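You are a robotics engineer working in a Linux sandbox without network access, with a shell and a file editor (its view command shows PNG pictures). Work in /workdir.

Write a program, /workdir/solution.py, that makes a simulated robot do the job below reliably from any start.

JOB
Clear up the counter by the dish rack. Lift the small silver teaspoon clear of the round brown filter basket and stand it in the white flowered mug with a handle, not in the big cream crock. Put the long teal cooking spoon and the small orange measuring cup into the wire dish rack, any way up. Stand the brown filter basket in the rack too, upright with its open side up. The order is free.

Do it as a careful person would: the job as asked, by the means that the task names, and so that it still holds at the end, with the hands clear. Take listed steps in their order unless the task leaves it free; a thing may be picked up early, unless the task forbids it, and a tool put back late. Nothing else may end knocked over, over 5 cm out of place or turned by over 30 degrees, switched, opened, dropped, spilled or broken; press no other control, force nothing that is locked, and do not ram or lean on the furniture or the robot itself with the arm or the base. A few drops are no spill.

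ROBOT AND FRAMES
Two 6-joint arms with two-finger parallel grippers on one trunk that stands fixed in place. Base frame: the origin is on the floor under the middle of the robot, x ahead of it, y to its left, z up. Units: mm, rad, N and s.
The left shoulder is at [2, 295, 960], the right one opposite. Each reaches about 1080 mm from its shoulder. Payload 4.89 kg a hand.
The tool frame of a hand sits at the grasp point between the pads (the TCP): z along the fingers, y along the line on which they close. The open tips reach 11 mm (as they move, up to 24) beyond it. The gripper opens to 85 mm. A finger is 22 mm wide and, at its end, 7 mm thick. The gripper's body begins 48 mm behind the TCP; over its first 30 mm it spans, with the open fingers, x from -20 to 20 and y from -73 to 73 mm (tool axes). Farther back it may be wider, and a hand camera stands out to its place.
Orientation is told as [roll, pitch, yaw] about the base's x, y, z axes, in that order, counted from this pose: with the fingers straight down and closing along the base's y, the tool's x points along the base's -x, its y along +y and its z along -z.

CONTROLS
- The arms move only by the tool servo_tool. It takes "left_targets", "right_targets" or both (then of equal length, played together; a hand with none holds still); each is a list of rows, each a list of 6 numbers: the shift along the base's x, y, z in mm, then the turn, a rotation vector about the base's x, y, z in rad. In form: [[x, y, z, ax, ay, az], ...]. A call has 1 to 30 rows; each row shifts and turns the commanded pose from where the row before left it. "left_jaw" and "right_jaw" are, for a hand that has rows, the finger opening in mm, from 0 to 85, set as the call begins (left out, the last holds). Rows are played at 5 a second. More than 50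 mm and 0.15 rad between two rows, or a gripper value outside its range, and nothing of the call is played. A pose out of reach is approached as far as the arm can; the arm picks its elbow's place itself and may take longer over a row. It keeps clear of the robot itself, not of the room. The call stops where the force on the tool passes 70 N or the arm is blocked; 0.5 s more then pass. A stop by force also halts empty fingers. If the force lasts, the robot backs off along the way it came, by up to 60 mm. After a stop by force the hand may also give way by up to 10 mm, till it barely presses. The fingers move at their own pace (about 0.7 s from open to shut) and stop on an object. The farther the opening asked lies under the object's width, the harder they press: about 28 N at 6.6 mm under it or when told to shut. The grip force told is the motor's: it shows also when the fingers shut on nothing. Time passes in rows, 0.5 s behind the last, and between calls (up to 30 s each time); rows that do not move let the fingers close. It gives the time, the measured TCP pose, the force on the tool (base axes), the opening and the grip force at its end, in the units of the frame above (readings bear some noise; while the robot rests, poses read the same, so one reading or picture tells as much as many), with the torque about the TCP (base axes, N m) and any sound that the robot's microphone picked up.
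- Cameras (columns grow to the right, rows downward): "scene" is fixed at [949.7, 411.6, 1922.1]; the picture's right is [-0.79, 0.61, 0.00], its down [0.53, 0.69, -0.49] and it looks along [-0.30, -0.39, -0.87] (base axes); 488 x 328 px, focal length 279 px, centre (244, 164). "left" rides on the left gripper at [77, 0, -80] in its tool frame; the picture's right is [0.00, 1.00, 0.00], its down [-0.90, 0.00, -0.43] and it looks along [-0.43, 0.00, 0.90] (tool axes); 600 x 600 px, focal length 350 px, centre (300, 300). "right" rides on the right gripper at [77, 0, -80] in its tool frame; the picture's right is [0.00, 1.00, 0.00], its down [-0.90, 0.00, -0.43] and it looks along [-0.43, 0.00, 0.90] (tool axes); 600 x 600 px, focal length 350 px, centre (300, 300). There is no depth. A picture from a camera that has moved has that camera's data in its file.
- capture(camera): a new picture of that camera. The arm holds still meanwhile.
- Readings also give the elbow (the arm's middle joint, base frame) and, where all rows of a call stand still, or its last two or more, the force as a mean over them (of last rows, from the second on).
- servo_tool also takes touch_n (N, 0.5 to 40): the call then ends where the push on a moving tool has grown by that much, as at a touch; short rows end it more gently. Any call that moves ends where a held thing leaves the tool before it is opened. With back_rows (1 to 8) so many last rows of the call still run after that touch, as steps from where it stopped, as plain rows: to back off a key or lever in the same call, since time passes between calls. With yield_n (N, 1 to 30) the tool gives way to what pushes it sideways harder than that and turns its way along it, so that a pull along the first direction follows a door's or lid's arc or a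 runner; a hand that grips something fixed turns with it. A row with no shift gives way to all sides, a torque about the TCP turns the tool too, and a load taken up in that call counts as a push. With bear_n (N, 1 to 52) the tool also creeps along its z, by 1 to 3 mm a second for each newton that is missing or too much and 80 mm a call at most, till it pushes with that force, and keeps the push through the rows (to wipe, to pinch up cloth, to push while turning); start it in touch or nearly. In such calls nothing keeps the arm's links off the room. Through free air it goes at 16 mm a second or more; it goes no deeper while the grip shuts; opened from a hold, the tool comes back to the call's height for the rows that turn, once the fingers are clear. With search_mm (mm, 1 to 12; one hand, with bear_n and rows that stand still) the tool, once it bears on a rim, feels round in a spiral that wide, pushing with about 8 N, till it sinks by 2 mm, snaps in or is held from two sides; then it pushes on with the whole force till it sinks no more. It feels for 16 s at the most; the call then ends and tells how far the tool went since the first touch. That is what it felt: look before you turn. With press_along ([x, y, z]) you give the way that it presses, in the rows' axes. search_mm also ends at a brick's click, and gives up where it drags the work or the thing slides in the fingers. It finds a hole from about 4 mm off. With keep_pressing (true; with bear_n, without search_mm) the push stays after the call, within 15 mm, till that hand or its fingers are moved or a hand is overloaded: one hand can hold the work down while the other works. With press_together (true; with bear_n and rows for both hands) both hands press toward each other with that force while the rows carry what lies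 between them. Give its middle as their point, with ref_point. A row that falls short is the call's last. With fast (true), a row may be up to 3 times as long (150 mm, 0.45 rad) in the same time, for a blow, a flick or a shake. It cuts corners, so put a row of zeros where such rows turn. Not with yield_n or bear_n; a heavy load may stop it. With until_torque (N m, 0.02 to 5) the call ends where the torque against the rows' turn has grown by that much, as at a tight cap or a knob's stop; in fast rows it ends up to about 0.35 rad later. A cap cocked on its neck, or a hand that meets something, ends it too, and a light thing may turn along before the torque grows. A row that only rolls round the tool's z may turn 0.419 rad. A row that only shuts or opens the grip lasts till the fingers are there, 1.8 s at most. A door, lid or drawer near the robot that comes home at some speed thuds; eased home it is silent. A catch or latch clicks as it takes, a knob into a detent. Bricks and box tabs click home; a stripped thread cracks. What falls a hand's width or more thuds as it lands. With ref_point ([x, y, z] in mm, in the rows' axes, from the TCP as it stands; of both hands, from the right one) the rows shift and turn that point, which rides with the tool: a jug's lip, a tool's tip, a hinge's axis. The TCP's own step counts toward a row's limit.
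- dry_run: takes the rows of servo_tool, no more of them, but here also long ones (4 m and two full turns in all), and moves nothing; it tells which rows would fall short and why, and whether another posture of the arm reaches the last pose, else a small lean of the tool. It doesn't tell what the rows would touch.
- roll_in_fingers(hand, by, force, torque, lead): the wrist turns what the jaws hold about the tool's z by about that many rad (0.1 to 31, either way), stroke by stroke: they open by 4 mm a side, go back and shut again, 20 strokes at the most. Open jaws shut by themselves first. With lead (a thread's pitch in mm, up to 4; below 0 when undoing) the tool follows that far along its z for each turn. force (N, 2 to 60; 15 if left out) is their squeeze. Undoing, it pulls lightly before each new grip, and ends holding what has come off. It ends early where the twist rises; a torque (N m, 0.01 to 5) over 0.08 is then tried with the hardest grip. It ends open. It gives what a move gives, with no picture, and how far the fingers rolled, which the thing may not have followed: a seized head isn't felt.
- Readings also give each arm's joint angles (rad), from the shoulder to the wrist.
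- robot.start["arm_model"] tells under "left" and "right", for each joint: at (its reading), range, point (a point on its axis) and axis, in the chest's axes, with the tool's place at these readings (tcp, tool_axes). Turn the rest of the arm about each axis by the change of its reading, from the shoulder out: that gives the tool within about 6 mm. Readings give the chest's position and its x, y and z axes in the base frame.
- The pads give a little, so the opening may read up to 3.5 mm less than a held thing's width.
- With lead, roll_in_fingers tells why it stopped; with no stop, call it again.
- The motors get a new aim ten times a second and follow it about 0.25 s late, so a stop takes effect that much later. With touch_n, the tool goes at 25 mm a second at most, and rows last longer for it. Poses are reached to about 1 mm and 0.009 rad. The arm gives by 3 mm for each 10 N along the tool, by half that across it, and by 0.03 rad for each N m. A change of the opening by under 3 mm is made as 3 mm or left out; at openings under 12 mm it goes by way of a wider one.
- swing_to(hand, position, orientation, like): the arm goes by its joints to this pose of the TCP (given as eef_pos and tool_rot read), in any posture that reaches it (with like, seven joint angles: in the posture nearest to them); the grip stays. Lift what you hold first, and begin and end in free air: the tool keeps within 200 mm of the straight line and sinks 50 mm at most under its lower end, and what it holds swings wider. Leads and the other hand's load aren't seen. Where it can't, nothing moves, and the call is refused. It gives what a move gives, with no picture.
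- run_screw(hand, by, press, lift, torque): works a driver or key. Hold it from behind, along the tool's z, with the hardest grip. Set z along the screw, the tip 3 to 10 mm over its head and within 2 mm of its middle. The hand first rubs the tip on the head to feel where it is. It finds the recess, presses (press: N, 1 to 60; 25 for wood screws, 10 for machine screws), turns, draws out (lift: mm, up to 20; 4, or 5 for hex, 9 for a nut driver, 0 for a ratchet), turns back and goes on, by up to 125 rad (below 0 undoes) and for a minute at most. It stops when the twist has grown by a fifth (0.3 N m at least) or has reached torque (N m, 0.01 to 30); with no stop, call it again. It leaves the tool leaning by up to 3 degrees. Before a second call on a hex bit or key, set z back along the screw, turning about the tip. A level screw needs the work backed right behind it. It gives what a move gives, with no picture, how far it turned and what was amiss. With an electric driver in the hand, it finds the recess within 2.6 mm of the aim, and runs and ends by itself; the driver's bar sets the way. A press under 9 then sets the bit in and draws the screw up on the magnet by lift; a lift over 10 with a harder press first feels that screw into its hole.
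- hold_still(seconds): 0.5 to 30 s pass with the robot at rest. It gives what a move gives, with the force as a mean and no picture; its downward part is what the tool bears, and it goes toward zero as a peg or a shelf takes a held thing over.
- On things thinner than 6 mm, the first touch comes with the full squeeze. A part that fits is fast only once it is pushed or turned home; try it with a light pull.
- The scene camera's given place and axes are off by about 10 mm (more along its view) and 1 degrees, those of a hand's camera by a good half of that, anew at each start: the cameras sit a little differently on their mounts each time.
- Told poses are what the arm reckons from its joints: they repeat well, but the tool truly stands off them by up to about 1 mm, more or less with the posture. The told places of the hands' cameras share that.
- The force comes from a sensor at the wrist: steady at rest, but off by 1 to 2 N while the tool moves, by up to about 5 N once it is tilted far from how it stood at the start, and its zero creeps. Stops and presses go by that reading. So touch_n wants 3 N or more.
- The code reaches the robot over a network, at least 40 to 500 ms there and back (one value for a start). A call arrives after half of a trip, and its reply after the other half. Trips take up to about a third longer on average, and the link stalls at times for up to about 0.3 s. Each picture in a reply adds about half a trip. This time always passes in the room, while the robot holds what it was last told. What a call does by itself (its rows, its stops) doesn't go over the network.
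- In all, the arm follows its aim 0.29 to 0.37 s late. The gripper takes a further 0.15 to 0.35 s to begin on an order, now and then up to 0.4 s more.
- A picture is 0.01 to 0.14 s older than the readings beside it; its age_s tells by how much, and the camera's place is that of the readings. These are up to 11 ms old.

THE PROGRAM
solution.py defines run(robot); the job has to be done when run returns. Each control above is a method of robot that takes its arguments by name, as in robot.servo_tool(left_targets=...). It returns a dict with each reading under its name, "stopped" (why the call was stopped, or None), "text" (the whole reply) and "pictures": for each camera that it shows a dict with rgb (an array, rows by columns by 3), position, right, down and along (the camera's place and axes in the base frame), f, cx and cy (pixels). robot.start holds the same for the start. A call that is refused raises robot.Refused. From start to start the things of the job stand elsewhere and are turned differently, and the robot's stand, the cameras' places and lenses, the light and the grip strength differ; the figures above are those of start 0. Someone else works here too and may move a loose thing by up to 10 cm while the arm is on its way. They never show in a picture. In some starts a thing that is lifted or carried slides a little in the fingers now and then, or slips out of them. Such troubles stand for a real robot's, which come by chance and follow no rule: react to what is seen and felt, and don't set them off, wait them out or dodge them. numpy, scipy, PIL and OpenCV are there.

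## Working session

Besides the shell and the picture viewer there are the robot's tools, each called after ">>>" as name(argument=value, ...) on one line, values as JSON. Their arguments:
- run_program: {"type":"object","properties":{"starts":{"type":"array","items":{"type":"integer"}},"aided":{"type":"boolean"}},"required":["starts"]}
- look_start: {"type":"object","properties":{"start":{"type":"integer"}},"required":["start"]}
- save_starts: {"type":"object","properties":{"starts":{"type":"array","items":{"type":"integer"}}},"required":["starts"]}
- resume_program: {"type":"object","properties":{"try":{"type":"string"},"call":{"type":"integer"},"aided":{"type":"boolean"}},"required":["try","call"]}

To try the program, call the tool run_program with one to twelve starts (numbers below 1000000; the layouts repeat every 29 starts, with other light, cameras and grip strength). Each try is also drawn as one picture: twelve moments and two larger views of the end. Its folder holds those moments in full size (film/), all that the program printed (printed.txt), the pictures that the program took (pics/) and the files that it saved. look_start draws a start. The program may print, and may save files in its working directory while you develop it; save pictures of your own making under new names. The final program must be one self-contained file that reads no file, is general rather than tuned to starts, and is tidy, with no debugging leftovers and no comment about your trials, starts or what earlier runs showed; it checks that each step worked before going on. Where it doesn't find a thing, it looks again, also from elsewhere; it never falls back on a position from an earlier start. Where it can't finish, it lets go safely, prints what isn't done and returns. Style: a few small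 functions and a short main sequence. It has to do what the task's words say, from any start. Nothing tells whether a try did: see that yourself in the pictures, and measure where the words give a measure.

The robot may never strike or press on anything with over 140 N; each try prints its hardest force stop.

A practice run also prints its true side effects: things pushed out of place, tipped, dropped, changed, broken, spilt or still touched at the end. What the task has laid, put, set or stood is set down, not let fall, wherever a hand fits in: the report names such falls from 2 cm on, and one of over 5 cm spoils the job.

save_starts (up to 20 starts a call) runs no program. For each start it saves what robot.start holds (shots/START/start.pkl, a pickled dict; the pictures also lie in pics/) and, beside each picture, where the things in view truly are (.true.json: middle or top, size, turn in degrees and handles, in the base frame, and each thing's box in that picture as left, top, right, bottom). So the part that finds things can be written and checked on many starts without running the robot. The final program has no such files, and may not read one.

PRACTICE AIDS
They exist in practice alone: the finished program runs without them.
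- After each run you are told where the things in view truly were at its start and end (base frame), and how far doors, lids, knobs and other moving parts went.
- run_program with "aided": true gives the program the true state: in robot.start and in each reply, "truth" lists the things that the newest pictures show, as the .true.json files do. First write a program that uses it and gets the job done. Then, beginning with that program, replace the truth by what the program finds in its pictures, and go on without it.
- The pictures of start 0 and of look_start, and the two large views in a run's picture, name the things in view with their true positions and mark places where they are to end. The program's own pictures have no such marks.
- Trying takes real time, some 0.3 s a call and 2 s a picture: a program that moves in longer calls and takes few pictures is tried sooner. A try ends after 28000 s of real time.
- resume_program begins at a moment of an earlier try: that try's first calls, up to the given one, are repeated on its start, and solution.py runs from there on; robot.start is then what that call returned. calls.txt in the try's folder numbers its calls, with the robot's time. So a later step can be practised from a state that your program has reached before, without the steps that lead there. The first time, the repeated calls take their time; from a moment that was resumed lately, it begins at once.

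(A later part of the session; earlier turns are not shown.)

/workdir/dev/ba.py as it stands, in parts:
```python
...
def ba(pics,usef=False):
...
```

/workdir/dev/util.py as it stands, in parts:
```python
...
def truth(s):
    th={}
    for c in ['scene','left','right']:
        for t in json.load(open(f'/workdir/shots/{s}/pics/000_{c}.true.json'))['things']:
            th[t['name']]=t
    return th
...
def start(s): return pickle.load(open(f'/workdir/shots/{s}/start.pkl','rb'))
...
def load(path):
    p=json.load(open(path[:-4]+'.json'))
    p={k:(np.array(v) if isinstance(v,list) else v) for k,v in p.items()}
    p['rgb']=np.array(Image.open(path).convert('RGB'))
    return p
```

>>> run_program(starts=[1,5,7,11,13,16,18,25,27,28], aided=true)

```text
start 1: the program ran to its end; ended at 53 s after 35 calls; force stops 0; side effects: none; picture: runs/008_start1/film.png
truly, at the start (base frame, mm): teaspoon middle [810.0, -141.0, 969.0], turned 180.0 degrees; mug middle [726.0, -380.0, 948.0], turned 46.0 degrees; cooking spoon middle [645.0, 97.0, 911.0], turned -177.0 degrees; dish rack top [855.0, 135.0, 911.0], turned 180.0 degrees; coffee filter basket middle [810.0, -140.0, 933.0], turned 180.0 degrees; quarter cup measure middle [674.0, -138.0, 918.0], turned 81.0 degrees
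truly, at the end (base frame, mm): teaspoon middle [810.0, -141.0, 969.0], turned 180.0 degrees; mug middle [726.0, -380.0, 948.0], turned 46.0 degrees; cooking spoon middle [645.0, 97.0, 911.0], turned -177.0 degrees; dish rack top [855.0, 135.0, 911.0], turned 180.0 degrees; coffee filter basket middle [810.0, -140.0, 933.0], turned 180.0 degrees; quarter cup measure middle [674.0, -138.0, 918.0], turned 81.0 degrees; dish rack middle [895.0, 135.0, 962.0], turned 180.0 degrees; drain board middle [865.0, 135.0, 908.0], turned 180.0 degrees; peppercorns jar middle [615.0, -620.0, 943.0], turned -150.0 degrees; glass cupboard left door middle [838.0, -326.0, 1459.0], turned to 0.0 degrees (shut 0.0, open 95.0); floral utensil crock middle [750.0, -600.0, 975.0], turned -120.0 degrees
truly, parts that move: glass cupboard left door turns from 0 (shut) to 95 (open) degrees: 0 at the start, 0 to 0 on the way, 0 at the end

start 5: the program ran to its end; ended at 52 s after 35 calls; force stops 0; side effects: none; picture: runs/008_start5/film.png
truly, at the start (base frame, mm): teaspoon middle [860.0, -92.0, 969.0], turned 180.0 degrees; mug middle [820.0, -292.0, 948.0], turned 156.0 degrees; cooking spoon middle [695.0, 147.0, 911.0], turned -177.0 degrees; dish rack top [905.0, 185.0, 911.0], turned 180.0 degrees; coffee filter basket middle [860.0, -90.0, 933.0], turned 180.0 degrees; quarter cup measure middle [696.0, -287.0, 918.0], turned -127.0 degrees
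truly, at the end (base frame, mm): teaspoon middle [860.0, -92.0, 969.0], turned 180.0 degrees; mug middle [820.0, -292.0, 948.0], turned 156.0 degrees; cooking spoon middle [695.0, 147.0, 911.0], turned -177.0 degrees; dish rack top [905.0, 185.0, 911.0], turned 180.0 degrees; coffee filter basket middle [860.0, -90.0, 933.0], turned 180.0 degrees; quarter cup measure middle [696.0, -287.0, 918.0], turned -127.0 degrees; dish rack middle [945.0, 185.0, 962.0], turned 180.0 degrees; drain board middle [915.0, 185.0, 908.0], turned 180.0 degrees; peppercorns jar middle [665.0, -570.0, 943.0], turned -150.0 degrees; floral utensil crock middle [800.0, -550.0, 975.0], turned -120.0 degrees; olive oil bottle middle [690.0, -660.0, 1005.0], turned -150.0 degrees
truly, parts that move: glass cupboard left door turns from 0 (shut) to 95 (open) degrees: 0 at the start, 0 to 0 on the way, 0 at the end

start 7: the program ran to its end; ended at 53 s after 35 calls; force stops 0; side effects: none; picture: runs/008_start7/film.png
truly, at the start (base frame, mm): teaspoon middle [860.0, -141.0, 969.0], turned 180.0 degrees; mug middle [749.0, -425.0, 948.0], turned 171.0 degrees; cooking spoon middle [695.0, 97.0, 911.0], turned -177.0 degrees; dish rack top [905.0, 135.0, 911.0], turned 180.0 degrees; coffee filter basket middle [860.0, -140.0, 933.0], turned 180.0 degrees; quarter cup measure middle [737.0, -239.0, 918.0], turned 96.0 degrees
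truly, at the end (base frame, mm): teaspoon middle [860.0, -141.0, 969.0], turned 180.0 degrees; mug middle [749.0, -425.0, 948.0], turned 171.0 degrees; cooking spoon middle [695.0, 97.0, 911.0], turned -177.0 degrees; dish rack top [905.0, 135.0, 911.0], turned 180.0 degrees; coffee filter basket middle [860.0, -140.0, 933.0], turned 180.0 degrees; quarter cup measure middle [737.0, -239.0, 918.0], turned 96.0 degrees; dish rack middle [945.0, 135.0, 962.0], turned 180.0 degrees; drain board middle [915.0, 135.0, 908.0], turned 180.0 degrees; peppercorns jar middle [665.0, -620.0, 943.0], turned -150.0 degrees; glass cupboard left door middle [888.0, -326.0, 1459.0], turned to 0.0 degrees (shut 0.0, open 95.0)
truly, parts that move: glass cupboard left door turns from 0 (shut) to 95 (open) degrees: 0 at the start, 0 to 0 on the way, 0 at the end; towel drawer slides from 0 (shut) to 402 (open) mm: -0 at the start, -0 to -0 on the way, -0 at the end

start 11: the program ran to its end; ended at 53 s after 35 calls; force stops 0; side effects: none; picture: runs/008_start11/film.png
truly, at the start (base frame, mm): teaspoon middle [910.0, -141.0, 969.0], turned 180.0 degrees; mug middle [768.0, -423.0, 948.0], turned -156.0 degrees; cooking spoon middle [745.0, 97.0, 911.0], turned -177.0 degrees; dish rack top [955.0, 135.0, 911.0], turned 180.0 degrees; coffee filter basket middle [910.0, -140.0, 933.0], turned 180.0 degrees; quarter cup measure middle [847.0, -260.0, 918.0], turned 110.0 degrees
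truly, at the end (base frame, mm): teaspoon middle [910.0, -141.0, 969.0], turned 180.0 degrees; mug middle [768.0, -423.0, 948.0], turned -156.0 degrees; cooking spoon middle [745.0, 97.0, 911.0], turned -177.0 degrees; dish rack top [955.0, 135.0, 911.0], turned 180.0 degrees; coffee filter basket middle [910.0, -140.0, 933.0], turned 180.0 degrees; quarter cup measure middle [847.0, -260.0, 918.0], turned 110.0 degrees; dish rack middle [995.0, 135.0, 962.0], turned 180.0 degrees; drain board middle [965.0, 135.0, 908.0], turned 180.0 degrees; peppercorns jar middle [715.0, -620.0, 943.0], turned -150.0 degrees
truly, parts that move: glass cupboard left door turns from 0 (shut) to 95 (open) degrees: 0 at the start, 0 to 0 on the way, 0 at the end; towel drawer slides from 0 (shut) to 402 (open) mm: -0 at the start, -0 to -0 on the way, -0 at the end

start 13: the program ran to its end; ended at 49 s after 35 calls; force stops 0; side effects: none; picture: runs/008_start13/film.png
truly, at the start (base frame, mm): teaspoon middle [860.0, -192.0, 969.0], turned 180.0 degrees; mug middle [811.0, -469.0, 948.0], turned 109.0 degrees; cooking spoon middle [695.0, 47.0, 911.0], turned -177.0 degrees; dish rack top [905.0, 85.0, 911.0], turned 180.0 degrees; coffee filter basket middle [860.0, -190.0, 933.0], turned 180.0 degrees; quarter cup measure middle [708.0, -218.0, 918.0], turned 1.0 degrees
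truly, at the end (base frame, mm): teaspoon middle [860.0, -192.0, 969.0], turned 180.0 degrees; mug middle [811.0, -469.0, 948.0], turned 109.0 degrees; cooking spoon middle [695.0, 47.0, 911.0], turned -177.0 degrees; dish rack top [905.0, 85.0, 911.0], turned 180.0 degrees; coffee filter basket middle [860.0, -190.0, 933.0], turned 180.0 degrees; quarter cup measure middle [708.0, -218.0, 918.0], turned 1.0 degrees; dish rack middle [945.0, 85.0, 962.0], turned 180.0 degrees; drain board middle [915.0, 85.0, 908.0], turned 180.0 degrees; peppercorns jar middle [665.0, -670.0, 943.0], turned -150.0 degrees
truly, parts that move: glass cupboard left door turns from 0 (shut) to 95 (open) degrees: 0 at the start, 0 to 0 on the way, 0 at the end

start 16: the program ran to its end; ended at 52 s after 35 calls; force stops 0; side effects: none; picture: runs/008_start16/film.png
truly, at the start (base frame, mm): teaspoon middle [810.0, -191.0, 969.0], turned 180.0 degrees; mug middle [645.0, -423.0, 948.0], turned -26.0 degrees; cooking spoon middle [645.0, 47.0, 911.0], turned -177.0 degrees; dish rack top [855.0, 85.0, 911.0], turned 180.0 degrees; coffee filter basket middle [810.0, -190.0, 933.0], turned 180.0 degrees; quarter cup measure middle [601.0, -222.0, 918.0], turned 85.0 degrees
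truly, at the end (base frame, mm): teaspoon middle [810.0, -191.0, 969.0], turned 180.0 degrees; mug middle [645.0, -423.0, 948.0], turned -26.0 degrees; cooking spoon middle [645.0, 47.0, 911.0], turned -177.0 degrees; dish rack top [855.0, 85.0, 911.0], turned 180.0 degrees; coffee filter basket middle [810.0, -190.0, 933.0], turned 180.0 degrees; quarter cup measure middle [601.0, -222.0, 918.0], turned 85.0 degrees; dish rack middle [895.0, 85.0, 962.0], turned 180.0 degrees; drain board middle [865.0, 85.0, 908.0], turned 180.0 degrees; glass cupboard left door middle [838.0, -376.0, 1459.0], turned to 0.0 degrees (shut 0.0, open 95.0); peppercorns jar middle [615.0, -670.0, 943.0], turned -150.0 degrees
truly, parts that move: glass cupboard left door turns from 0 (shut) to 95 (open) degrees: 0 at the start, 0 to 0 on the way, 0 at the end

start 18: the program ran to its end; ended at 55 s after 35 calls; force stops 0; side effects: none; picture: runs/008_start18/film.png
truly, at the start (base frame, mm): teaspoon middle [810.0, -141.0, 969.0], turned 180.0 degrees; mug middle [772.0, -423.0, 948.0], turned -31.0 degrees; cooking spoon middle [645.0, 97.0, 911.0], turned -177.0 degrees; dish rack top [855.0, 135.0, 911.0], turned 180.0 degrees; coffee filter basket middle [810.0, -140.0, 933.0], turned 180.0 degrees; quarter cup measure middle [695.0, -124.0, 918.0], turned -53.0 degrees
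truly, at the end (base frame, mm): teaspoon middle [810.0, -141.0, 969.0], turned 180.0 degrees; mug middle [772.0, -423.0, 948.0], turned -31.0 degrees; cooking spoon middle [645.0, 97.0, 911.0], turned -177.0 degrees; dish rack top [855.0, 135.0, 911.0], turned 180.0 degrees; coffee filter basket middle [810.0, -140.0, 933.0], turned 180.0 degrees; quarter cup measure middle [695.0, -124.0, 918.0], turned -53.0 degrees; dish rack middle [895.0, 135.0, 962.0], turned 180.0 degrees; drain board middle [865.0, 135.0, 908.0], turned 180.0 degrees; peppercorns jar middle [615.0, -620.0, 943.0], turned -150.0 degrees; glass cupboard left door middle [838.0, -326.0, 1459.0], turned to 0.0 degrees (shut 0.0, open 95.0); floral utensil crock middle [750.0, -600.0, 975.0], turned -120.0 degrees
truly, parts that move: glass cupboard left door turns from 0 (shut) to 95 (open) degrees: 0 at the start, 0 to 0 on the way, 0 at the end

start 25: the program ran to its end; ended at 62 s after 35 calls; force stops 0; side effects: none; picture: runs/008_start25/film.png
truly, at the start (base frame, mm): teaspoon middle [860.0, -91.0, 969.0], turned 180.0 degrees; mug middle [683.0, -277.0, 948.0], turned 68.0 degrees; cooking spoon middle [695.0, 147.0, 911.0], turned -177.0 degrees; dish rack top [905.0, 185.0, 911.0], turned 180.0 degrees; coffee filter basket middle [860.0, -90.0, 933.0], turned 180.0 degrees; quarter cup measure middle [826.0, -265.0, 918.0], turned -95.0 degrees
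truly, at the end (base frame, mm): teaspoon middle [860.0, -91.0, 969.0], turned 180.0 degrees; mug middle [683.0, -277.0, 948.0], turned 68.0 degrees; cooking spoon middle [695.0, 147.0, 911.0], turned -177.0 degrees; dish rack top [905.0, 185.0, 911.0], turned 180.0 degrees; coffee filter basket middle [860.0, -90.0, 933.0], turned 180.0 degrees; quarter cup measure middle [826.0, -265.0, 918.0], turned -95.0 degrees; dish rack middle [945.0, 185.0, 962.0], turned 180.0 degrees; drain board middle [915.0, 185.0, 908.0], turned 180.0 degrees; peppercorns jar middle [665.0, -570.0, 943.0], turned -150.0 degrees; floral utensil crock middle [800.0, -550.0, 975.0], turned -120.0 degrees; olive oil bottle middle [690.0, -660.0, 1005.0], turned -150.0 degrees
truly, parts that move: glass cupboard left door turns from 0 (shut) to 95 (open) degrees: 0 at the start, 0 to 0 on the way, 0 at the end

start 27: the program ran to its end; ended at 56 s after 35 calls; force stops 0; side effects: none; picture: runs/008_start27/film.png
truly, at the start (base frame, mm): teaspoon middle [810.0, -141.0, 969.0], turned 180.0 degrees; mug middle [803.0, -441.0, 948.0], turned -23.0 degrees; cooking spoon middle [645.0, 97.0, 911.0], turned -177.0 degrees; dish rack top [855.0, 135.0, 911.0], turned 180.0 degrees; coffee filter basket middle [810.0, -140.0, 933.0], turned 180.0 degrees; quarter cup measure middle [620.0, -180.0, 918.0], turned 116.0 degrees
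truly, at the end (base frame, mm): teaspoon middle [810.0, -141.0, 969.0], turned 180.0 degrees; mug middle [803.0, -441.0, 948.0], turned -23.0 degrees; cooking spoon middle [645.0, 97.0, 911.0], turned -177.0 degrees; dish rack top [855.0, 135.0, 911.0], turned 180.0 degrees; coffee filter basket middle [810.0, -140.0, 933.0], turned 180.0 degrees; quarter cup measure middle [620.0, -180.0, 918.0], turned 116.0 degrees; dish rack middle [895.0, 135.0, 962.0], turned 180.0 degrees; drain board middle [865.0, 135.0, 908.0], turned 180.0 degrees; peppercorns jar middle [615.0, -620.0, 943.0], turned -150.0 degrees; glass cupboard left door middle [838.0, -326.0, 1459.0], turned to 0.0 degrees (shut 0.0, open 95.0); floral utensil crock middle [750.0, -600.0, 975.0], turned -120.0 degrees
truly, parts that move: glass cupboard left door turns from 0 (shut) to 95 (open) degrees: 0 at the start, 0 to 0 on the way, 0 at the end

start 28: the program ran to its end; ended at 59 s after 35 calls; force stops 0; side effects: none; picture: runs/008_start28/film.png
truly, at the start (base frame, mm): teaspoon middle [810.0, -141.0, 969.0], turned 180.0 degrees; mug middle [633.0, -407.0, 948.0], turned -168.0 degrees; cooking spoon middle [645.0, 97.0, 911.0], turned -177.0 degrees; dish rack top [855.0, 135.0, 911.0], turned 180.0 degrees; coffee filter basket middle [810.0, -140.0, 933.0], turned 180.0 degrees; quarter cup measure middle [710.0, -293.0, 918.0], turned 119.0 degrees
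truly, at the end (base frame, mm): teaspoon middle [810.0, -141.0, 969.0], turned 180.0 degrees; mug middle [633.0, -407.0, 948.0], turned -168.0 degrees; cooking spoon middle [645.0, 97.0, 911.0], turned -177.0 degrees; dish rack top [855.0, 135.0, 911.0], turned 180.0 degrees; coffee filter basket middle [810.0, -140.0, 933.0], turned 180.0 degrees; quarter cup measure middle [710.0, -293.0, 918.0], turned 119.0 degrees; dish rack middle [895.0, 135.0, 962.0], turned 180.0 degrees; drain board middle [865.0, 135.0, 908.0], turned 180.0 degrees; peppercorns jar middle [615.0, -620.0, 943.0], turned -150.0 degrees; glass cupboard left door middle [838.0, -326.0, 1459.0], turned to 0.0 degrees (shut 0.0, open 95.0); floral utensil crock middle [750.0, -600.0, 975.0], turned -120.0 degrees
truly, parts that move: glass cupboard left door turns from 0 (shut) to 95 (open) degrees: 0 at the start, 0 to 0 on the way, 0 at the end
```

```bash
cd /workdir; ls; ls dev runs; cat dev/util.py; cat dev/ba.py
```

```text
dev
pics
runs
shots
solution.py
start0
dev:
ba.pkl
ba.py
fing.py
geo.py
head.py
meas.py
mont.py
proto.py
util.py

runs:
003_start0
004_start0
004_start4
004_start8
004_start9
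005_start0
006_start0
007_start1
007_start10
007_start12
007_start2
007_start3
007_start4
007_start6
007_start9
008_start1
008_start11
008_start13
008_start16
008_start18
008_start25
008_start27
008_start28
008_start5
008_start7
import json,pickle,numpy as np
from PIL import Image
def truth(s):
    th={}
    for c in ['scene','left','right']:
        for t in json.load(open(f'/workdir/shots/{s}/pics/000_{c}.true.json'))['things']:
            th[t['name']]=t
    return th
def off(s):
    return np.array(truth(s)['dish rack']['top'])-np.array([905,135,911.])
def start(s): return pickle.load(open(f'/workdir/shots/{s}/start.pkl','rb'))
def ray(p,u,v):
    d=np.array(p['along'])+np.array(p['right'])*(u-p['cx'])/p['f']+np.array(p['down'])*(v-p['cy'])/p['f']
    return np.array(p['position'],float),d/np.linalg.norm(d)
def proj(p,X):
    d=np.asarray(X,float)-np.array(p['position']); z=d@np.array(p['along'])
    return np.stack([p['cx']+p['f']*(d@np.array(p['right']))/z,p['cy']+p['f']*(d@np.array(p['down']))/z],-1)
def tri(rays):
    A=np.zeros((3,3));b=np.zeros(3)
    for o,d in rays:
        M=np.eye(3)-np.outer(d,d);A+=M;b+=M@o
    X=np.linalg.solve(A,b)
    return X,[round(float(np.linalg.norm((np.eye(3)-np.outer(d,d))@(X-o))),1) for o,d in rays]
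def tris(obs):
    R=[]
    for s,c,u,v in obs:
        o,d=ray(start(s)['pictures'][c],u,v);R.append((o-off(s),d))
    return tri(R)
def load(path):
    p=json.load(open(path[:-4]+'.json'))
    p={k:(np.array(v) if isinstance(v,list) else v) for k,v in p.items()}
    p['rgb']=np.array(Image.open(path).convert('RGB'))
    return p
import sys,glob,itertools; sys.path.insert(0,'/workdir/dev')
from util import *
import cv2
from scipy.optimize import least_squares
from scipy.spatial.transform import Rotation as Rot
def axes(p): 
    A=np.array([p['right'],p['down'],p['along']]).T
    return Rot.from_matrix(A).as_matrix()
def corr(p,x):
    A=axes(p); q=dict(p); q['position']=p['position']+A@x[:3]
    B=A@Rot.from_rotvec(x[3:6]).as_matrix(); q['right'],q['down'],q['along']=B.T
    if len(x)>6: q['f']=p['f']*(1+x[6])
    return q
def rays(p,uv):
    d=p['along']+np.outer((uv[:,0]-p['cx'])/p['f'],p['right'])+np.outer((uv[:,1]-p['cy'])/p['f'],p['down'])
    return d/np.linalg.norm(d,axis=1)[:,None]
def ba(pics,usef=False):
    sift=cv2.SIFT_create(contrastThreshold=0.02,enable_precise_upscale=True)
    m=np.full((600,600),255,np.uint8); m[335:,:215]=0; m[335:,390:]=0; m[520:]=0
    F=[sift.detectAndCompute(cv2.cvtColor(p['rgb'],cv2.COLOR_RGB2GRAY),m) for p in pics]
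    M=[]
    for i,j in itertools.combinations(range(len(pics)),2):
        mm=cv2.BFMatcher().knnMatch(F[i][1],F[j][1],k=2)
        g=[a for a,b in mm if a.distance<0.7*b.distance]
        if len(g)>10: M.append((i,j,np.array([F[i][0][a.queryIdx].pt for a in g])+.5,np.array([F[j][0][a.trainIdx].pt for a in g])+.5))
    def res(x):
        Q=[corr(p,x) for p in pics]; r=[]
        for i,j,a,b in M:
            da,db=rays(Q[i],a),rays(Q[j],b); t=Q[j]['position']-Q[i]['position']; t/=np.linalg.norm(t)
            na=np.cross(t,da); nb=np.cross(t,db)
            r.append(350*np.sum(na*db,1)/np.sqrt(np.sum(na**2,1)+np.sum(nb**2,1)))
        return np.concatenate(r)
    x=np.zeros(7 if usef else 6); sc=np.array([5,5,5,.01,.01,.01,.01])[:len(x)]
    for fs in (4,1,.4):
        o=least_squares(res,x,loss='cauchy',f_scale=fs,x_scale=sc); x=o.x
    r=res(x)
    return x,len(r),np.median(np.abs(r))
if __name__=='__main__':
    out={}
    for s in (0,4,8,9):
        for h in ('right','left'):
            pics=[load(f) for f in sorted(glob.glob(f'/workdir/runs/004_start{s}/pics/*_{h}.png'))]
            for uf in (False,True):
                x,n,md=ba(pics,uf); print(s,h,np.round(x[:3],1),np.round(np.degrees(x[3:6]),2),np.round(x[6:],4),n,round(md,2))
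                if not uf: out[s,h]=x
    pickle.dump(out,open('/workdir/dev/ba.pkl','wb'))
```

```bash
cd /workdir; cat dev/geo.py; cat dev/proto.py; cat dev/meas.py; cat solution.py
```

```text
import numpy as np
from scipy.spatial.transform import Rotation as Rot
UP=np.array([0,0,1.])
def unit(v): return np.asarray(v,float)/np.linalg.norm(v)
def head(a): return np.array([np.cos(np.radians(a)),np.sin(np.radians(a)),0])
def tool(yaw=0,lean=0,toward=None):
    "fingers down, turned by yaw; then tipped by lean so that they point towards heading `toward`"
    toward=yaw if toward is None else toward
    return (Rot.from_rotvec(np.radians(lean)*np.cross(head(toward),UP))*Rot.from_euler('z',yaw,degrees=True)).as_matrix()@np.diag([-1.,1,-1])
def tip(w): return 24.4-13.4*(w/85)**2.5
def arm(side,p,R):
    s=1 if side=='right' else -1
    B=np.array([60,-420*s,960.]); W=p-242*R[:,2]; d=W-B
    phi=np.arctan2(d[1],d[0])-s*np.arcsin(134/np.hypot(d[0],d[1]))
    e=head(np.degrees(phi)); n=np.cross(UP,e)
    a=unit(np.cross(n,R[:,2])); W2=W+100*a; W1=W2-s*127*n
    r,h=(W2-B)@e,(W2-B)[2]; L=np.hypot(r,h)
    el=np.arctan2(h,r)+np.arccos(np.clip((425**2+L*L-392**2)/(2*425*L),-1,1))
    E=B+425*(np.cos(el)*e+np.sin(el)*UP)+s*7*n
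    roll=s*np.arctan2(-np.cross(a,R[:,0])@R[:,2]*-1,a@R[:,0])
    return dict(W=W,W2=W2,W1=W1,E=E,spare=817-L,roll=roll,phi=phi,sing=np.linalg.norm(np.cross(n,R[:,2])))
def balls(side,p,R,w):
    t=tip(w); h=w/2
    link=[(h+5,t-6,6),(h+6,t-22,7),(h+17,t-47,11),(h/2+36+.05*w,-46-.18*w,11),(54+.11*w,-68-.22*w,11)]
    P=[(sx*(5 if r<10 else 9),sy*y,z,r) for y,z,r in link for sx in (-1,1) for sy in (-1,1)]
    P+=[(0,22,-75,22),(0,-22,-75,22),(84,0,-100,22),(55,0,-115,14),(-40,0,-102,26)]+[(0,0,-z,42) for z in range(130,300,26)]
    P=np.array(P,float); c=p+P[:,:3]@R.T; r=P[:,3]
    A=arm(side,p,R)
    ex=np.vstack([np.linspace(A['W'],A['W2'],4),A['W2']+25*unit(A['W2']-A['W']),np.linspace(A['W2'],A['W1'],4),np.linspace(A['W1'],A['E'],10)])
    return np.vstack([c,ex]),np.r_[r,np.full(len(ex),45.)],A
def dbox(c,lo,hi):
    q=np.maximum(np.array(lo)-c,c-np.array(hi)); return np.linalg.norm(np.maximum(q,0),axis=1)+np.minimum(q.max(1),0)
def dcyl(c,x,y,r,top):
    q=np.c_[np.hypot(c[:,0]-x,c[:,1]-y)-r,c[:,2]-top]; return np.linalg.norm(np.maximum(q,0),axis=1)+np.minimum(q.max(1),0)
BOX={'front':([740,-10,890],[750,280,1019]),'right':([740,-11,890],[1150,0,1019]),'left':([740,270,890],[1150,281,1019]),'cup':([878,-1100,1151],[1300,-101,2000]),'shelf':([900,-101,1310],[1300,-25,1600]),'pan':([1040,20,890],[1200,250,1130])}
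def clear(side,p,R,w,o=np.zeros(3),cyls=()):
    c,r,A=balls(side,np.array(p,float)+o,R,w); c=c-o
    D={k:(dbox(c,*b)-r).min() for k,b in BOX.items()}
    for i,cy in enumerate(cyls): D[f'cyl{i}']=(dcyl(c,*cy)-r).min()
    k=min(D,key=D.get); return D[k],k,A
import numpy as np, pickle
from scipy.spatial.transform import Rotation as Rot
UP=np.array([0,0,1.]); DOWN=np.diag([-1.,1,-1])
def unit(v): return np.asarray(v,float)/np.linalg.norm(v)
def frame(q): return (Rot.from_rotvec([q[3],q[4],0])*Rot.from_rotvec([0,0,q[5]])).as_matrix()@DOWN
def pose(p,R):
    ax=np.cross(-UP,R[:,2]); t=ax/np.sinc(np.arccos(np.clip(-R[2,2],-1,1))/np.pi)
    M=Rot.from_rotvec(-t).as_matrix()@R@DOWN
    return np.r_[p,t[:2],np.arctan2(M[1,0],M[0,0])]
def head(a): return np.array([np.cos(np.radians(a)),np.sin(np.radians(a)),0])
def tool(yaw=0,lean=0,toward=None):
    toward=yaw if toward is None else toward
    return (Rot.from_rotvec(np.radians(lean)*np.cross(head(toward),UP))*Rot.from_euler('z',yaw,degrees=True)).as_matrix()@DOWN
def along(d,alpha,phi,camsign=1):
    d=unit(d); n=np.cross(d,UP); n*=np.sign(n[0]); a,f=np.radians([alpha,phi])
    z=np.cos(a)*(-np.cos(f)*UP+np.sin(f)*n)+np.sin(a)*d; x=camsign*unit(d-z*(d@z))
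    return np.c_[x,np.cross(z,x),z]
def sh(q,x=0,y=0,z=0): return q+np.array([x,y,z,0,0,0])
LOG=open('log.txt','w')
class Hand:
    def __init__(s,robot,side): s.r=robot; s.side=side; s.last=robot.start
    @property
    def q(s): return pose(s.last[s.side+'_eef_pos'],Rot.from_euler('xyz',s.last[s.side+'_tool_rot']).as_matrix()@DOWN)
    def note(s,w):
        l=s.last;h=s.side
        print(w,l['clock'],l[h+'_eef_pos'],l[h+'_tool_rot'],'F',l[h+'_contact_force'],'w',l[h+'_width'],l[h+'_gripper_force'],(l['stopped'] or '')[:110],[x for x in l['text'].split('\n') if 'sound' in x or 'heard' in x],file=LOG,flush=True)
    def move(s,*qs,step=30,jaw=None,**k):
        a=s.q; P=[a]
        for b in qs:
            n=max(1,int(np.ceil(max(np.linalg.norm((b-a)[:3])/step,np.linalg.norm((b-a)[3:])/0.11))))
            P+=list(np.linspace(a,b,n+1)[1:]); a=b
        rows=[[*map(float,(b-a)[:3]),*map(float,Rot.from_matrix(frame(b)@frame(a).T).as_rotvec())] for a,b in zip(P,P[1:])]
        if jaw is not None: k[s.side+'_jaw']=jaw
        while rows:
            s.last=s.r.servo_tool(**{s.side+'_targets':rows[:30]},**k); rows=rows[30:]; s.note('move')
            if s.last['stopped']: break
    def grip(s,w):
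        s.last=s.r.servo_tool(**{s.side+'_targets':[[0]*6],s.side+'_jaw':w}); s.note('grip %g'%w)
    def cap(s): pass
def run(robot):
    T={t['name']:t for t in robot.start['truth']}
    o=np.array(T['dish rack']['top'])-np.array([905,135,911.])
    L,R=Hand(robot,'left'),Hand(robot,'right')
    # teal
    A=along([.052,-1,0],18,17,-1); g=pose(np.array([695.5,90,911.])+o-20*A[:,2],A)
    L.move(sh(g,-30,0,120),sh(g,0,0,25),jaw=24); L.cap()
    L.move(sh(g,0,0,-8),step=2,touch_n=4); L.grip(0); L.cap()
    B=Rot.from_euler('z',87,degrees=True).as_matrix()@A; p=pose(np.array([905,215,918.])+o-20*B[:,2],B)
    L.move(sh(g,0,0,15),sh(g,-8,0,135)); L.cap(); L.move(sh(p,0,0,130),sh(p,0,0,20)); L.cap()
    L.move(sh(p,0,0,-10),step=2,touch_n=4); L.grip(26); L.move(sh(p,0,0,30),sh(p,0,0,140)); L.cap(); L.move(pose([550,300,1150],tool(0,10)))
    # cup
    c=np.array(T['quarter cup measure']['centre']); g=pose([c[0],c[1],936],tool(0,25))
    R.move(sh(g,0,0,140),sh(g,0,0,50),jaw=78); R.cap(); R.move(g); R.grip(0); R.cap()
    p=pose(np.array([878,130,948.])+o,tool(30,40))
    R.move(sh(g,0,0,150),sh(p,0,0,140),sh(p,0,0,25)); R.cap(); R.move(sh(p,0,0,-10),step=2,touch_n=4); R.grip(70)
    R.move(sh(p,0,0,30),sh(p,0,0,140)); R.cap()
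    # teaspoon
    A=along([0,-1,0],12,22); x=np.array([860,-78.5,966.5])+o; g=pose(x-12*A[:,2],A)
    R.move(sh(g,-60,0,120),sh(g,-15,0,40),jaw=30); R.cap(); R.move(g,step=4,touch_n=5); R.cap(); R.grip(0); R.cap()
    R.move(sh(g,0,0,30),sh(g,-70,0,120)); R.cap()
    m=T['mug']; mc=(np.array(m['centre'])-19.5*head(m['yaw']))
    B=tool(0,70); d=B@(A.T@[0,-1,0]); tp=np.array([mc[0]-8,mc[1],909]); p=pose(tp-130*d-12*B[:,2],B)
    R.move(sh(p,-50,0,105)); R.cap(); R.move(sh(p,0,0,100),sh(p,0,0,20)); R.cap(); R.move(sh(p,0,0,-8),step=2,touch_n=3.5); R.cap(); R.grip(35); R.cap()
    R.move(sh(p,-40,0,25),sh(p,-80,0,100)); R.cap()
    # basket
    A=tool(0,28); g=pose(np.array([860,-94.5,967.])+o,A)
    R.move(sh(g,-60,0,120),sh(g,0,0,45),jaw=32); R.cap(); R.move(g,step=5,touch_n=6); R.grip(0); R.cap()
    p=pose(np.array([817,120,979.])+o,A)
    R.move(sh(g,0,0,20),sh(g,-40,0,125)); R.cap(); R.move(sh(p,0,0,115),sh(p,0,0,20)); R.move(sh(p,0,0,-10),step=2,touch_n=4); R.grip(30); R.cap()
    R.move(sh(p,0,0,120)); R.move(pose(np.array([700,-250,1200])+o,tool(0,10)));R.cap()
    L.move(pose(np.array([760,150,1200])+o,tool(0,15))); L.cap()
import sys,glob; sys.path.insert(0,'/workdir/dev')
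from ba import *
X=pickle.load(open('/workdir/dev/ba.pkl','rb'))
def P(run,n,s=0):
    h=n.split('_')[1]; return corr(load(f'/workdir/runs/{run}_start{s}/pics/{n}.png'),X[s,h])
def T(*obs):
    X_,e=tri([ray(p,u,v) for p,u,v in obs]); return np.round(X_,1),e
def onz(p,u,v,z):
    o,d=ray(p,u,v); return np.round(o+d*(z-o[2])/d[2],1)
def line_y(*obs): # line parallel to y seen in several views -> x,z
    A=[];b=[]
    for p,u,v in obs:
        o,d=ray(p,u,v); n=np.array([d[2],-d[0]]);n/=np.linalg.norm(n);A.append(n);b.append(n@o[[0,2]])
    return np.linalg.lstsq(np.array(A),np.array(b),rcond=None)[0].round(1)
def ortho(p,z,x0,x1,y0,y1,k):
    xx,yy=np.meshgrid(np.arange(x0,x1,1/k),np.arange(y0,y1,1/k),indexing='ij')
    uv=(proj(p,np.stack([xx,yy,np.full_like(xx,z)],-1))-.5).astype(np.float32)
    return cv2.remap(p['rgb'],uv[...,0],uv[...,1],cv2.INTER_CUBIC)
import numpy as np, pickle
from scipy.spatial.transform import Rotation as Rot
UP=np.array([0,0,1.]); DOWN=np.diag([-1.,1,-1])
def unit(v): return np.asarray(v,float)/np.linalg.norm(v)
def frame(q): return (Rot.from_rotvec([q[3],q[4],0])*Rot.from_rotvec([0,0,q[5]])).as_matrix()@DOWN
def pose(p,R):
    ax=np.cross(-UP,R[:,2]); t=ax/np.sinc(np.arccos(np.clip(-R[2,2],-1,1))/np.pi)
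    M=Rot.from_rotvec(-t).as_matrix()@R@DOWN
    return np.r_[p,t[:2],np.arctan2(M[1,0],M[0,0])]
def head(a): return np.array([np.cos(np.radians(a)),np.sin(np.radians(a)),0])
def tool(yaw=0,lean=0,toward=None):
    toward=yaw if toward is None else toward
    return (Rot.from_rotvec(np.radians(lean)*np.cross(head(toward),UP))*Rot.from_euler('z',yaw,degrees=True)).as_matrix()@DOWN
def along(d,alpha,phi,camsign=1):
    d=unit(d); n=np.cross(d,UP); n*=np.sign(n[0]); a,f=np.radians([alpha,phi])
    z=np.cos(a)*(-np.cos(f)*UP+np.sin(f)*n)+np.sin(a)*d; x=camsign*unit(d-z*(d@z))
    return np.c_[x,np.cross(z,x),z]
def sh(q,x=0,y=0,z=0): return q+np.array([x,y,z,0,0,0])
LOG=open('log.txt','w')
class Hand:
    def __init__(s,robot,side): s.r=robot; s.side=side; s.last=robot.start
    @property
    def q(s): return pose(s.last[s.side+'_eef_pos'],Rot.from_euler('xyz',s.last[s.side+'_tool_rot']).as_matrix()@DOWN)
    def note(s,w):
        l=s.last;h=s.side
        print(w,l['clock'],l[h+'_eef_pos'],l[h+'_tool_rot'],'F',l[h+'_contact_force'],'w',l[h+'_width'],l[h+'_gripper_force'],(l['stopped'] or '')[:110],[x for x in l['text'].split('\n') if 'sound' in x or 'heard' in x],file=LOG,flush=True)
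    def move(s,*qs,step=30,jaw=None,**k):
        a=s.q; P=[a]
        for b in qs:
            n=max(1,int(np.ceil(max(np.linalg.norm((b-a)[:3])/step,np.linalg.norm((b-a)[3:])/0.11))))
            P+=list(np.linspace(a,b,n+1)[1:]); a=b
        rows=[[*map(float,(b-a)[:3]),*map(float,Rot.from_matrix(frame(b)@frame(a).T).as_rotvec())] for a,b in zip(P,P[1:])]
        if jaw is not None: k[s.side+'_jaw']=jaw
        while rows:
            s.last=s.r.servo_tool(**{s.side+'_targets':rows[:30]},**k); rows=rows[30:]; s.note('move')
            if s.last['stopped']: break
    def grip(s,w):
        s.last=s.r.servo_tool(**{s.side+'_targets':[[0]*6],s.side+'_jaw':w}); s.note('grip %g'%w)
    def cap(s): s.r.capture(camera=s.side)
def run(robot):
    T={t['name']:t for t in robot.start['truth']}
    o=np.array(T['dish rack']['top'])-np.array([905,135,911.])
    L,R=Hand(robot,'left'),Hand(robot,'right')
    for H,y in ((L,220),(R,-280)):
        for x,dy,z,yaw,lean,tw in ((540,0,1250,0,-18,0),(540,-70,1210,60,22,80),(540,70,1210,-60,22,-80),(500,60,1290,0,18,-20),(570,-60,1220,0,15,20)):
            H.move(pose([x,y+dy,z],tool(yaw,lean,tw)),step=45); H.cap()
    for p,r in (([730,-340,1200],(0,8)),([700,-160,1170],(25,15,-25)),([690,-400,1140],(-20,18,40))):
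        R.move(pose(np.array(p)+o,tool(*r)),step=45); R.cap()
    R.move(pose(np.array([790,-79,1090])+o,along([0,-1,0],5,30))); R.cap()
    A=along([0,-1,0],3,58); R.move(pose(np.array([860,-79,966])+o-65*A[:,2],A),jaw=30); R.cap()
    R.move(pose(np.array([700,-150,1120])+o,A),pose([520,-330,1200],tool(0,10)))
    for p,r in (([760,135,1210],(0,15)),([690,230,1170],(-20,15,-50))):
        L.move(pose(np.array(p)+o,tool(*r)),step=45); L.cap()
```

```bash
cd /workdir; ls runs/008_start1/pics; cat runs/008_start1/pics/001_left.json; cat runs/008_start1/pics/001_left.true.json 2>/dev/null | head -50; cat dev/mont.py; python3 - <<'E'
import sys; sys.path.insert(0,'dev')
from util import *
for k,v in truth(1).items(): print(v)
print(start(1).keys())
E
```

```text
000_left.json
000_left.png
000_right.json
000_right.png
000_scene.json
000_scene.png
002_left.json
002_left.png
004_left.json
004_left.png
007_left.json
007_left.png
009_left.json
009_left.png
012_left.json
012_left.png
014_right.json
014_right.png
016_right.json
016_right.png
019_right.json
019_right.png
021_right.json
021_right.png
023_right.json
023_right.png
026_right.json
026_right.png
028_right.json
028_right.png
031_right.json
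031_right.png
033_right.json
033_right.png
036_right.json
036_right.png
040_left.json
040_left.png
042_left.json
042_left.png
import sys
from PIL import Image
out=sys.argv[1]; cols=int(sys.argv[2]); sz=int(sys.argv[3]); fs=sys.argv[4:]
rows=(len(fs)+cols-1)//cols
im=Image.new('RGB',(cols*sz,rows*sz))
for i,f in enumerate(fs):
    a=Image.open(f).convert('RGB'); k=sz/max(a.size)
    im.paste(a.resize((int(a.size[0]*k),int(a.size[1]*k)),Image.LANCZOS),((i%cols)*sz,(i//cols)*sz))
im.save(out)
{'name': 'teaspoon', 'centre': [810.0, -141.0, 969.0], 'size': [28.0, 135.0, 8.0], 'yaw': 180.0, 'tilt': 0, 'foot_top_z': [965.0, 973.0], 'box': [260, 486, 342, 499]}
{'name': 'mug', 'centre': [726.0, -380.0, 948.0], 'size': [117.0, 78.0, 95.0], 'yaw': 46.0, 'tilt': 0, 'foot_top_z': [900.0, 995.0], 'handles': [[761.0, -342.0, 954.0]], 'box': [160, 439, 183, 478]}
{'name': 'cooking spoon', 'centre': [645.0, 97.0, 911.0], 'size': [64.0, 236.0, 14.0], 'yaw': -177.0, 'tilt': 0, 'foot_top_z': [904.0, 918.0], 'box': [376, 376, 525, 408]}
{'name': 'dish rack', 'top': [855.0, 135.0, 911.0], 'size': [280.0, 240.0], 'yaw': 180.0}
{'name': 'coffee filter basket', 'centre': [810.0, -140.0, 933.0], 'size': [96.0, 94.0, 65.0], 'yaw': 180.0, 'tilt': 0, 'foot_top_z': [900.0, 965.0], 'box': [273, 441, 331, 508]}
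{'name': 'quarter cup measure', 'centre': [674.0, -138.0, 918.0], 'size': [54.0, 53.0, 35.0], 'yaw': 81.0, 'tilt': 0, 'foot_top_z': [900.0, 935.0], 'box': [286, 388, 320, 426]}
dict_keys(['stopped', 'text', 'clock', 'left_eef_pos', 'left_tool_rot', 'left_contact_force', 'left_ft_torque', 'left_width', 'left_gripper_force', 'left_joint angles', 'left_elbow', 'right_eef_pos', 'right_tool_rot', 'right_contact_force', 'right_ft_torque', 'right_width', 'right_gripper_force', 'right_joint angles', 'right_elbow', 'chest position', 'chest axes', 'pictures', 'arm_model'])cat: runs/008_start1/pics/001_left.json: No such file or directory
```

```bash
cd /workdir; python3 dev/mont.py /tmp/m.png 4 400 runs/008_start1/pics/0{00,02,04,07,09,12,40,42}_left.png runs/008_start1/pics/0{00,14,16,19,21,23,26,28,31,33,36}_right.png; cat > dev/cal2.py <<'E'
import sys,time; sys.path.insert(0,'/workdir/dev')
from ba import *
out={}
for s in (1,5,7,11,13,16,18,25,27,28):
  for h in ('left','right'):
    fs=sorted(glob.glob(f'/workdir/runs/008_start{s}/pics/*_{h}.png'))
    pics=[load(f) for f in fs]
    t=time.time(); x,n,md=ba(pics[:6]); t=time.time()-t
    x2,n2,md2=ba(pics)
    out[s,h]=x2
    print(s,h,np.round(x[:3],1),np.round(np.degrees(x[3:6]),2),n,round(md,2),'|',np.round(x2[:3]-x[:3],1),np.round(np.degrees(x2[3:6]-x[3:6]),2),n2,round(md2,2),round(t,1))
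pickle.dump(out,open('/workdir/dev/ba2.pkl','wb'))
E
python3 dev/cal2.py
```

```text
1 left [ 0.3  5.9 -5.9] [-0.2  -0.2  -0.65] 999 0.32 | [-0.7 -1.4 -0.9] [-0.04  0.02  0.02] 1299 0.36 1.1
1 right [ -1.9  -1.4 -11.9] [-0.07  0.44  0.11] 2367 0.21 | [0.2 1.  0.7] [ 0.03 -0.   -0.01] 4811 0.24 1.2
5 left [ 0.9 -0.3  5.2] [ 0.24 -0.66  0.25] 2231 0.14 | [ 0.3  0.1 -0.7] [ 0.04 -0.02  0.  ] 2753 0.16 1.5
5 right [-4.1  4.5  0.2] [ 0.35 -0.19  0.04] 1625 0.2 | [ 0.1 -0.  -0.4] [ 0.01  0.   -0.  ] 2787 0.23 0.9
7 left [-7.7  3.  -4.7] [ 0.03 -0.13  0.14] 2489 0.11 | [-0.4 -0.   0.2] [-0.    0.02  0.01] 3063 0.12 1.8
7 right [-0.9  2.6  5.4] [ 0.02  0.15 -0.26] 2668 0.1 | [-0.2 -0.   0.4] [ 0.01  0.01 -0.  ] 4621 0.12 1.4
11 left [-3.1  2.6  0.8] [-0.51  0.07 -0.17] 1453 0.29 | [-0.  -0.2  0.3] [-0.03  0.01 -0.01] 1642 0.31 1.2
11 right [2.1 6.1 1.5] [-0.1   0.04  0.13] 2609 0.14 | [-0.1 -0.  -0.1] [-0.   -0.02  0.02] 4404 0.16 1.4
13 left [ -6.6   6.8 -12.9] [0.28 0.   0.12] 1475 0.15 | [-0.6 -0.1  0.3] [-0.01  0.03  0.01] 1772 0.17 1.0
13 right [ 3.4 -5.9 -5.7] [-0.24 -0.94  0.38] 1812 0.13 | [-1.4 -1.  -0. ] [-0.03  0.04  0.04] 3718 0.2 1.1
16 left [-5.5  1.1  0.6] [0.65 0.21 0.19] 1175 0.2 | [0.1 0.8 0.4] [ 0.04 -0.01 -0.  ] 1498 0.22 1.3
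16 right [-2.7 -7.4 -2.2] [-0.58  0.16 -0.3 ] 1500 0.15 | [-0.3 -0.4 -0.4] [-0.    0.02 -0.01] 2890 0.2 0.9
18 left [-4.6  2.   1.8] [-0.15  0.51 -0.58] 1801 0.18 | [-0.1 -0.1  0.5] [-0.02  0.02 -0.01] 2252 0.19 1.3
18 right [3.4 0.6 0.4] [ 0.18  0.02 -0.24] 2070 0.13 | [ 0.7 -1.3  0.1] [-0.05 -0.02 -0.02] 4122 0.14 1.2
25 left [0.2 1.6 1.6] [ 0.1  -0.2  -0.02] 1842 0.13 | [0.1 0.2 0.3] [ 0.    0.   -0.01] 2320 0.15 1.2
25 right [-2.  -2.2 10.9] [ 0.46 -0.5  -0.03] 2144 0.12 | [ 0.4 -1.  -0.7] [-0.04 -0.01 -0.01] 3878 0.16 1.1
27 left [ 3.7  5.9 -3.2] [-0.42  0.27 -0.33] 1277 0.13 | [-0.  -0.2 -0.4] [0. 0. 0.] 1491 0.14 0.9
27 right [ -7.    2.9 -11.5] [-0.11 -0.19  0.55] 1685 0.18 | [ 0.4  0.3 -0. ] [ 0.02 -0.01 -0.02] 3512 0.19 1.1
28 left [-8.7  4.8  3.4] [-0.1   0.19 -0.19] 1247 0.16 | [-0.  -1.3 -0.1] [-0.07  0.    0.01] 1559 0.18 1.0
28 right [ 1.6  0.1 -0.5] [-0.32  0.23 -0.46] 1839 0.19 | [ 0.1 -0.6  0.6] [0.01 0.   0.  ] 3465 0.18 1.2
```

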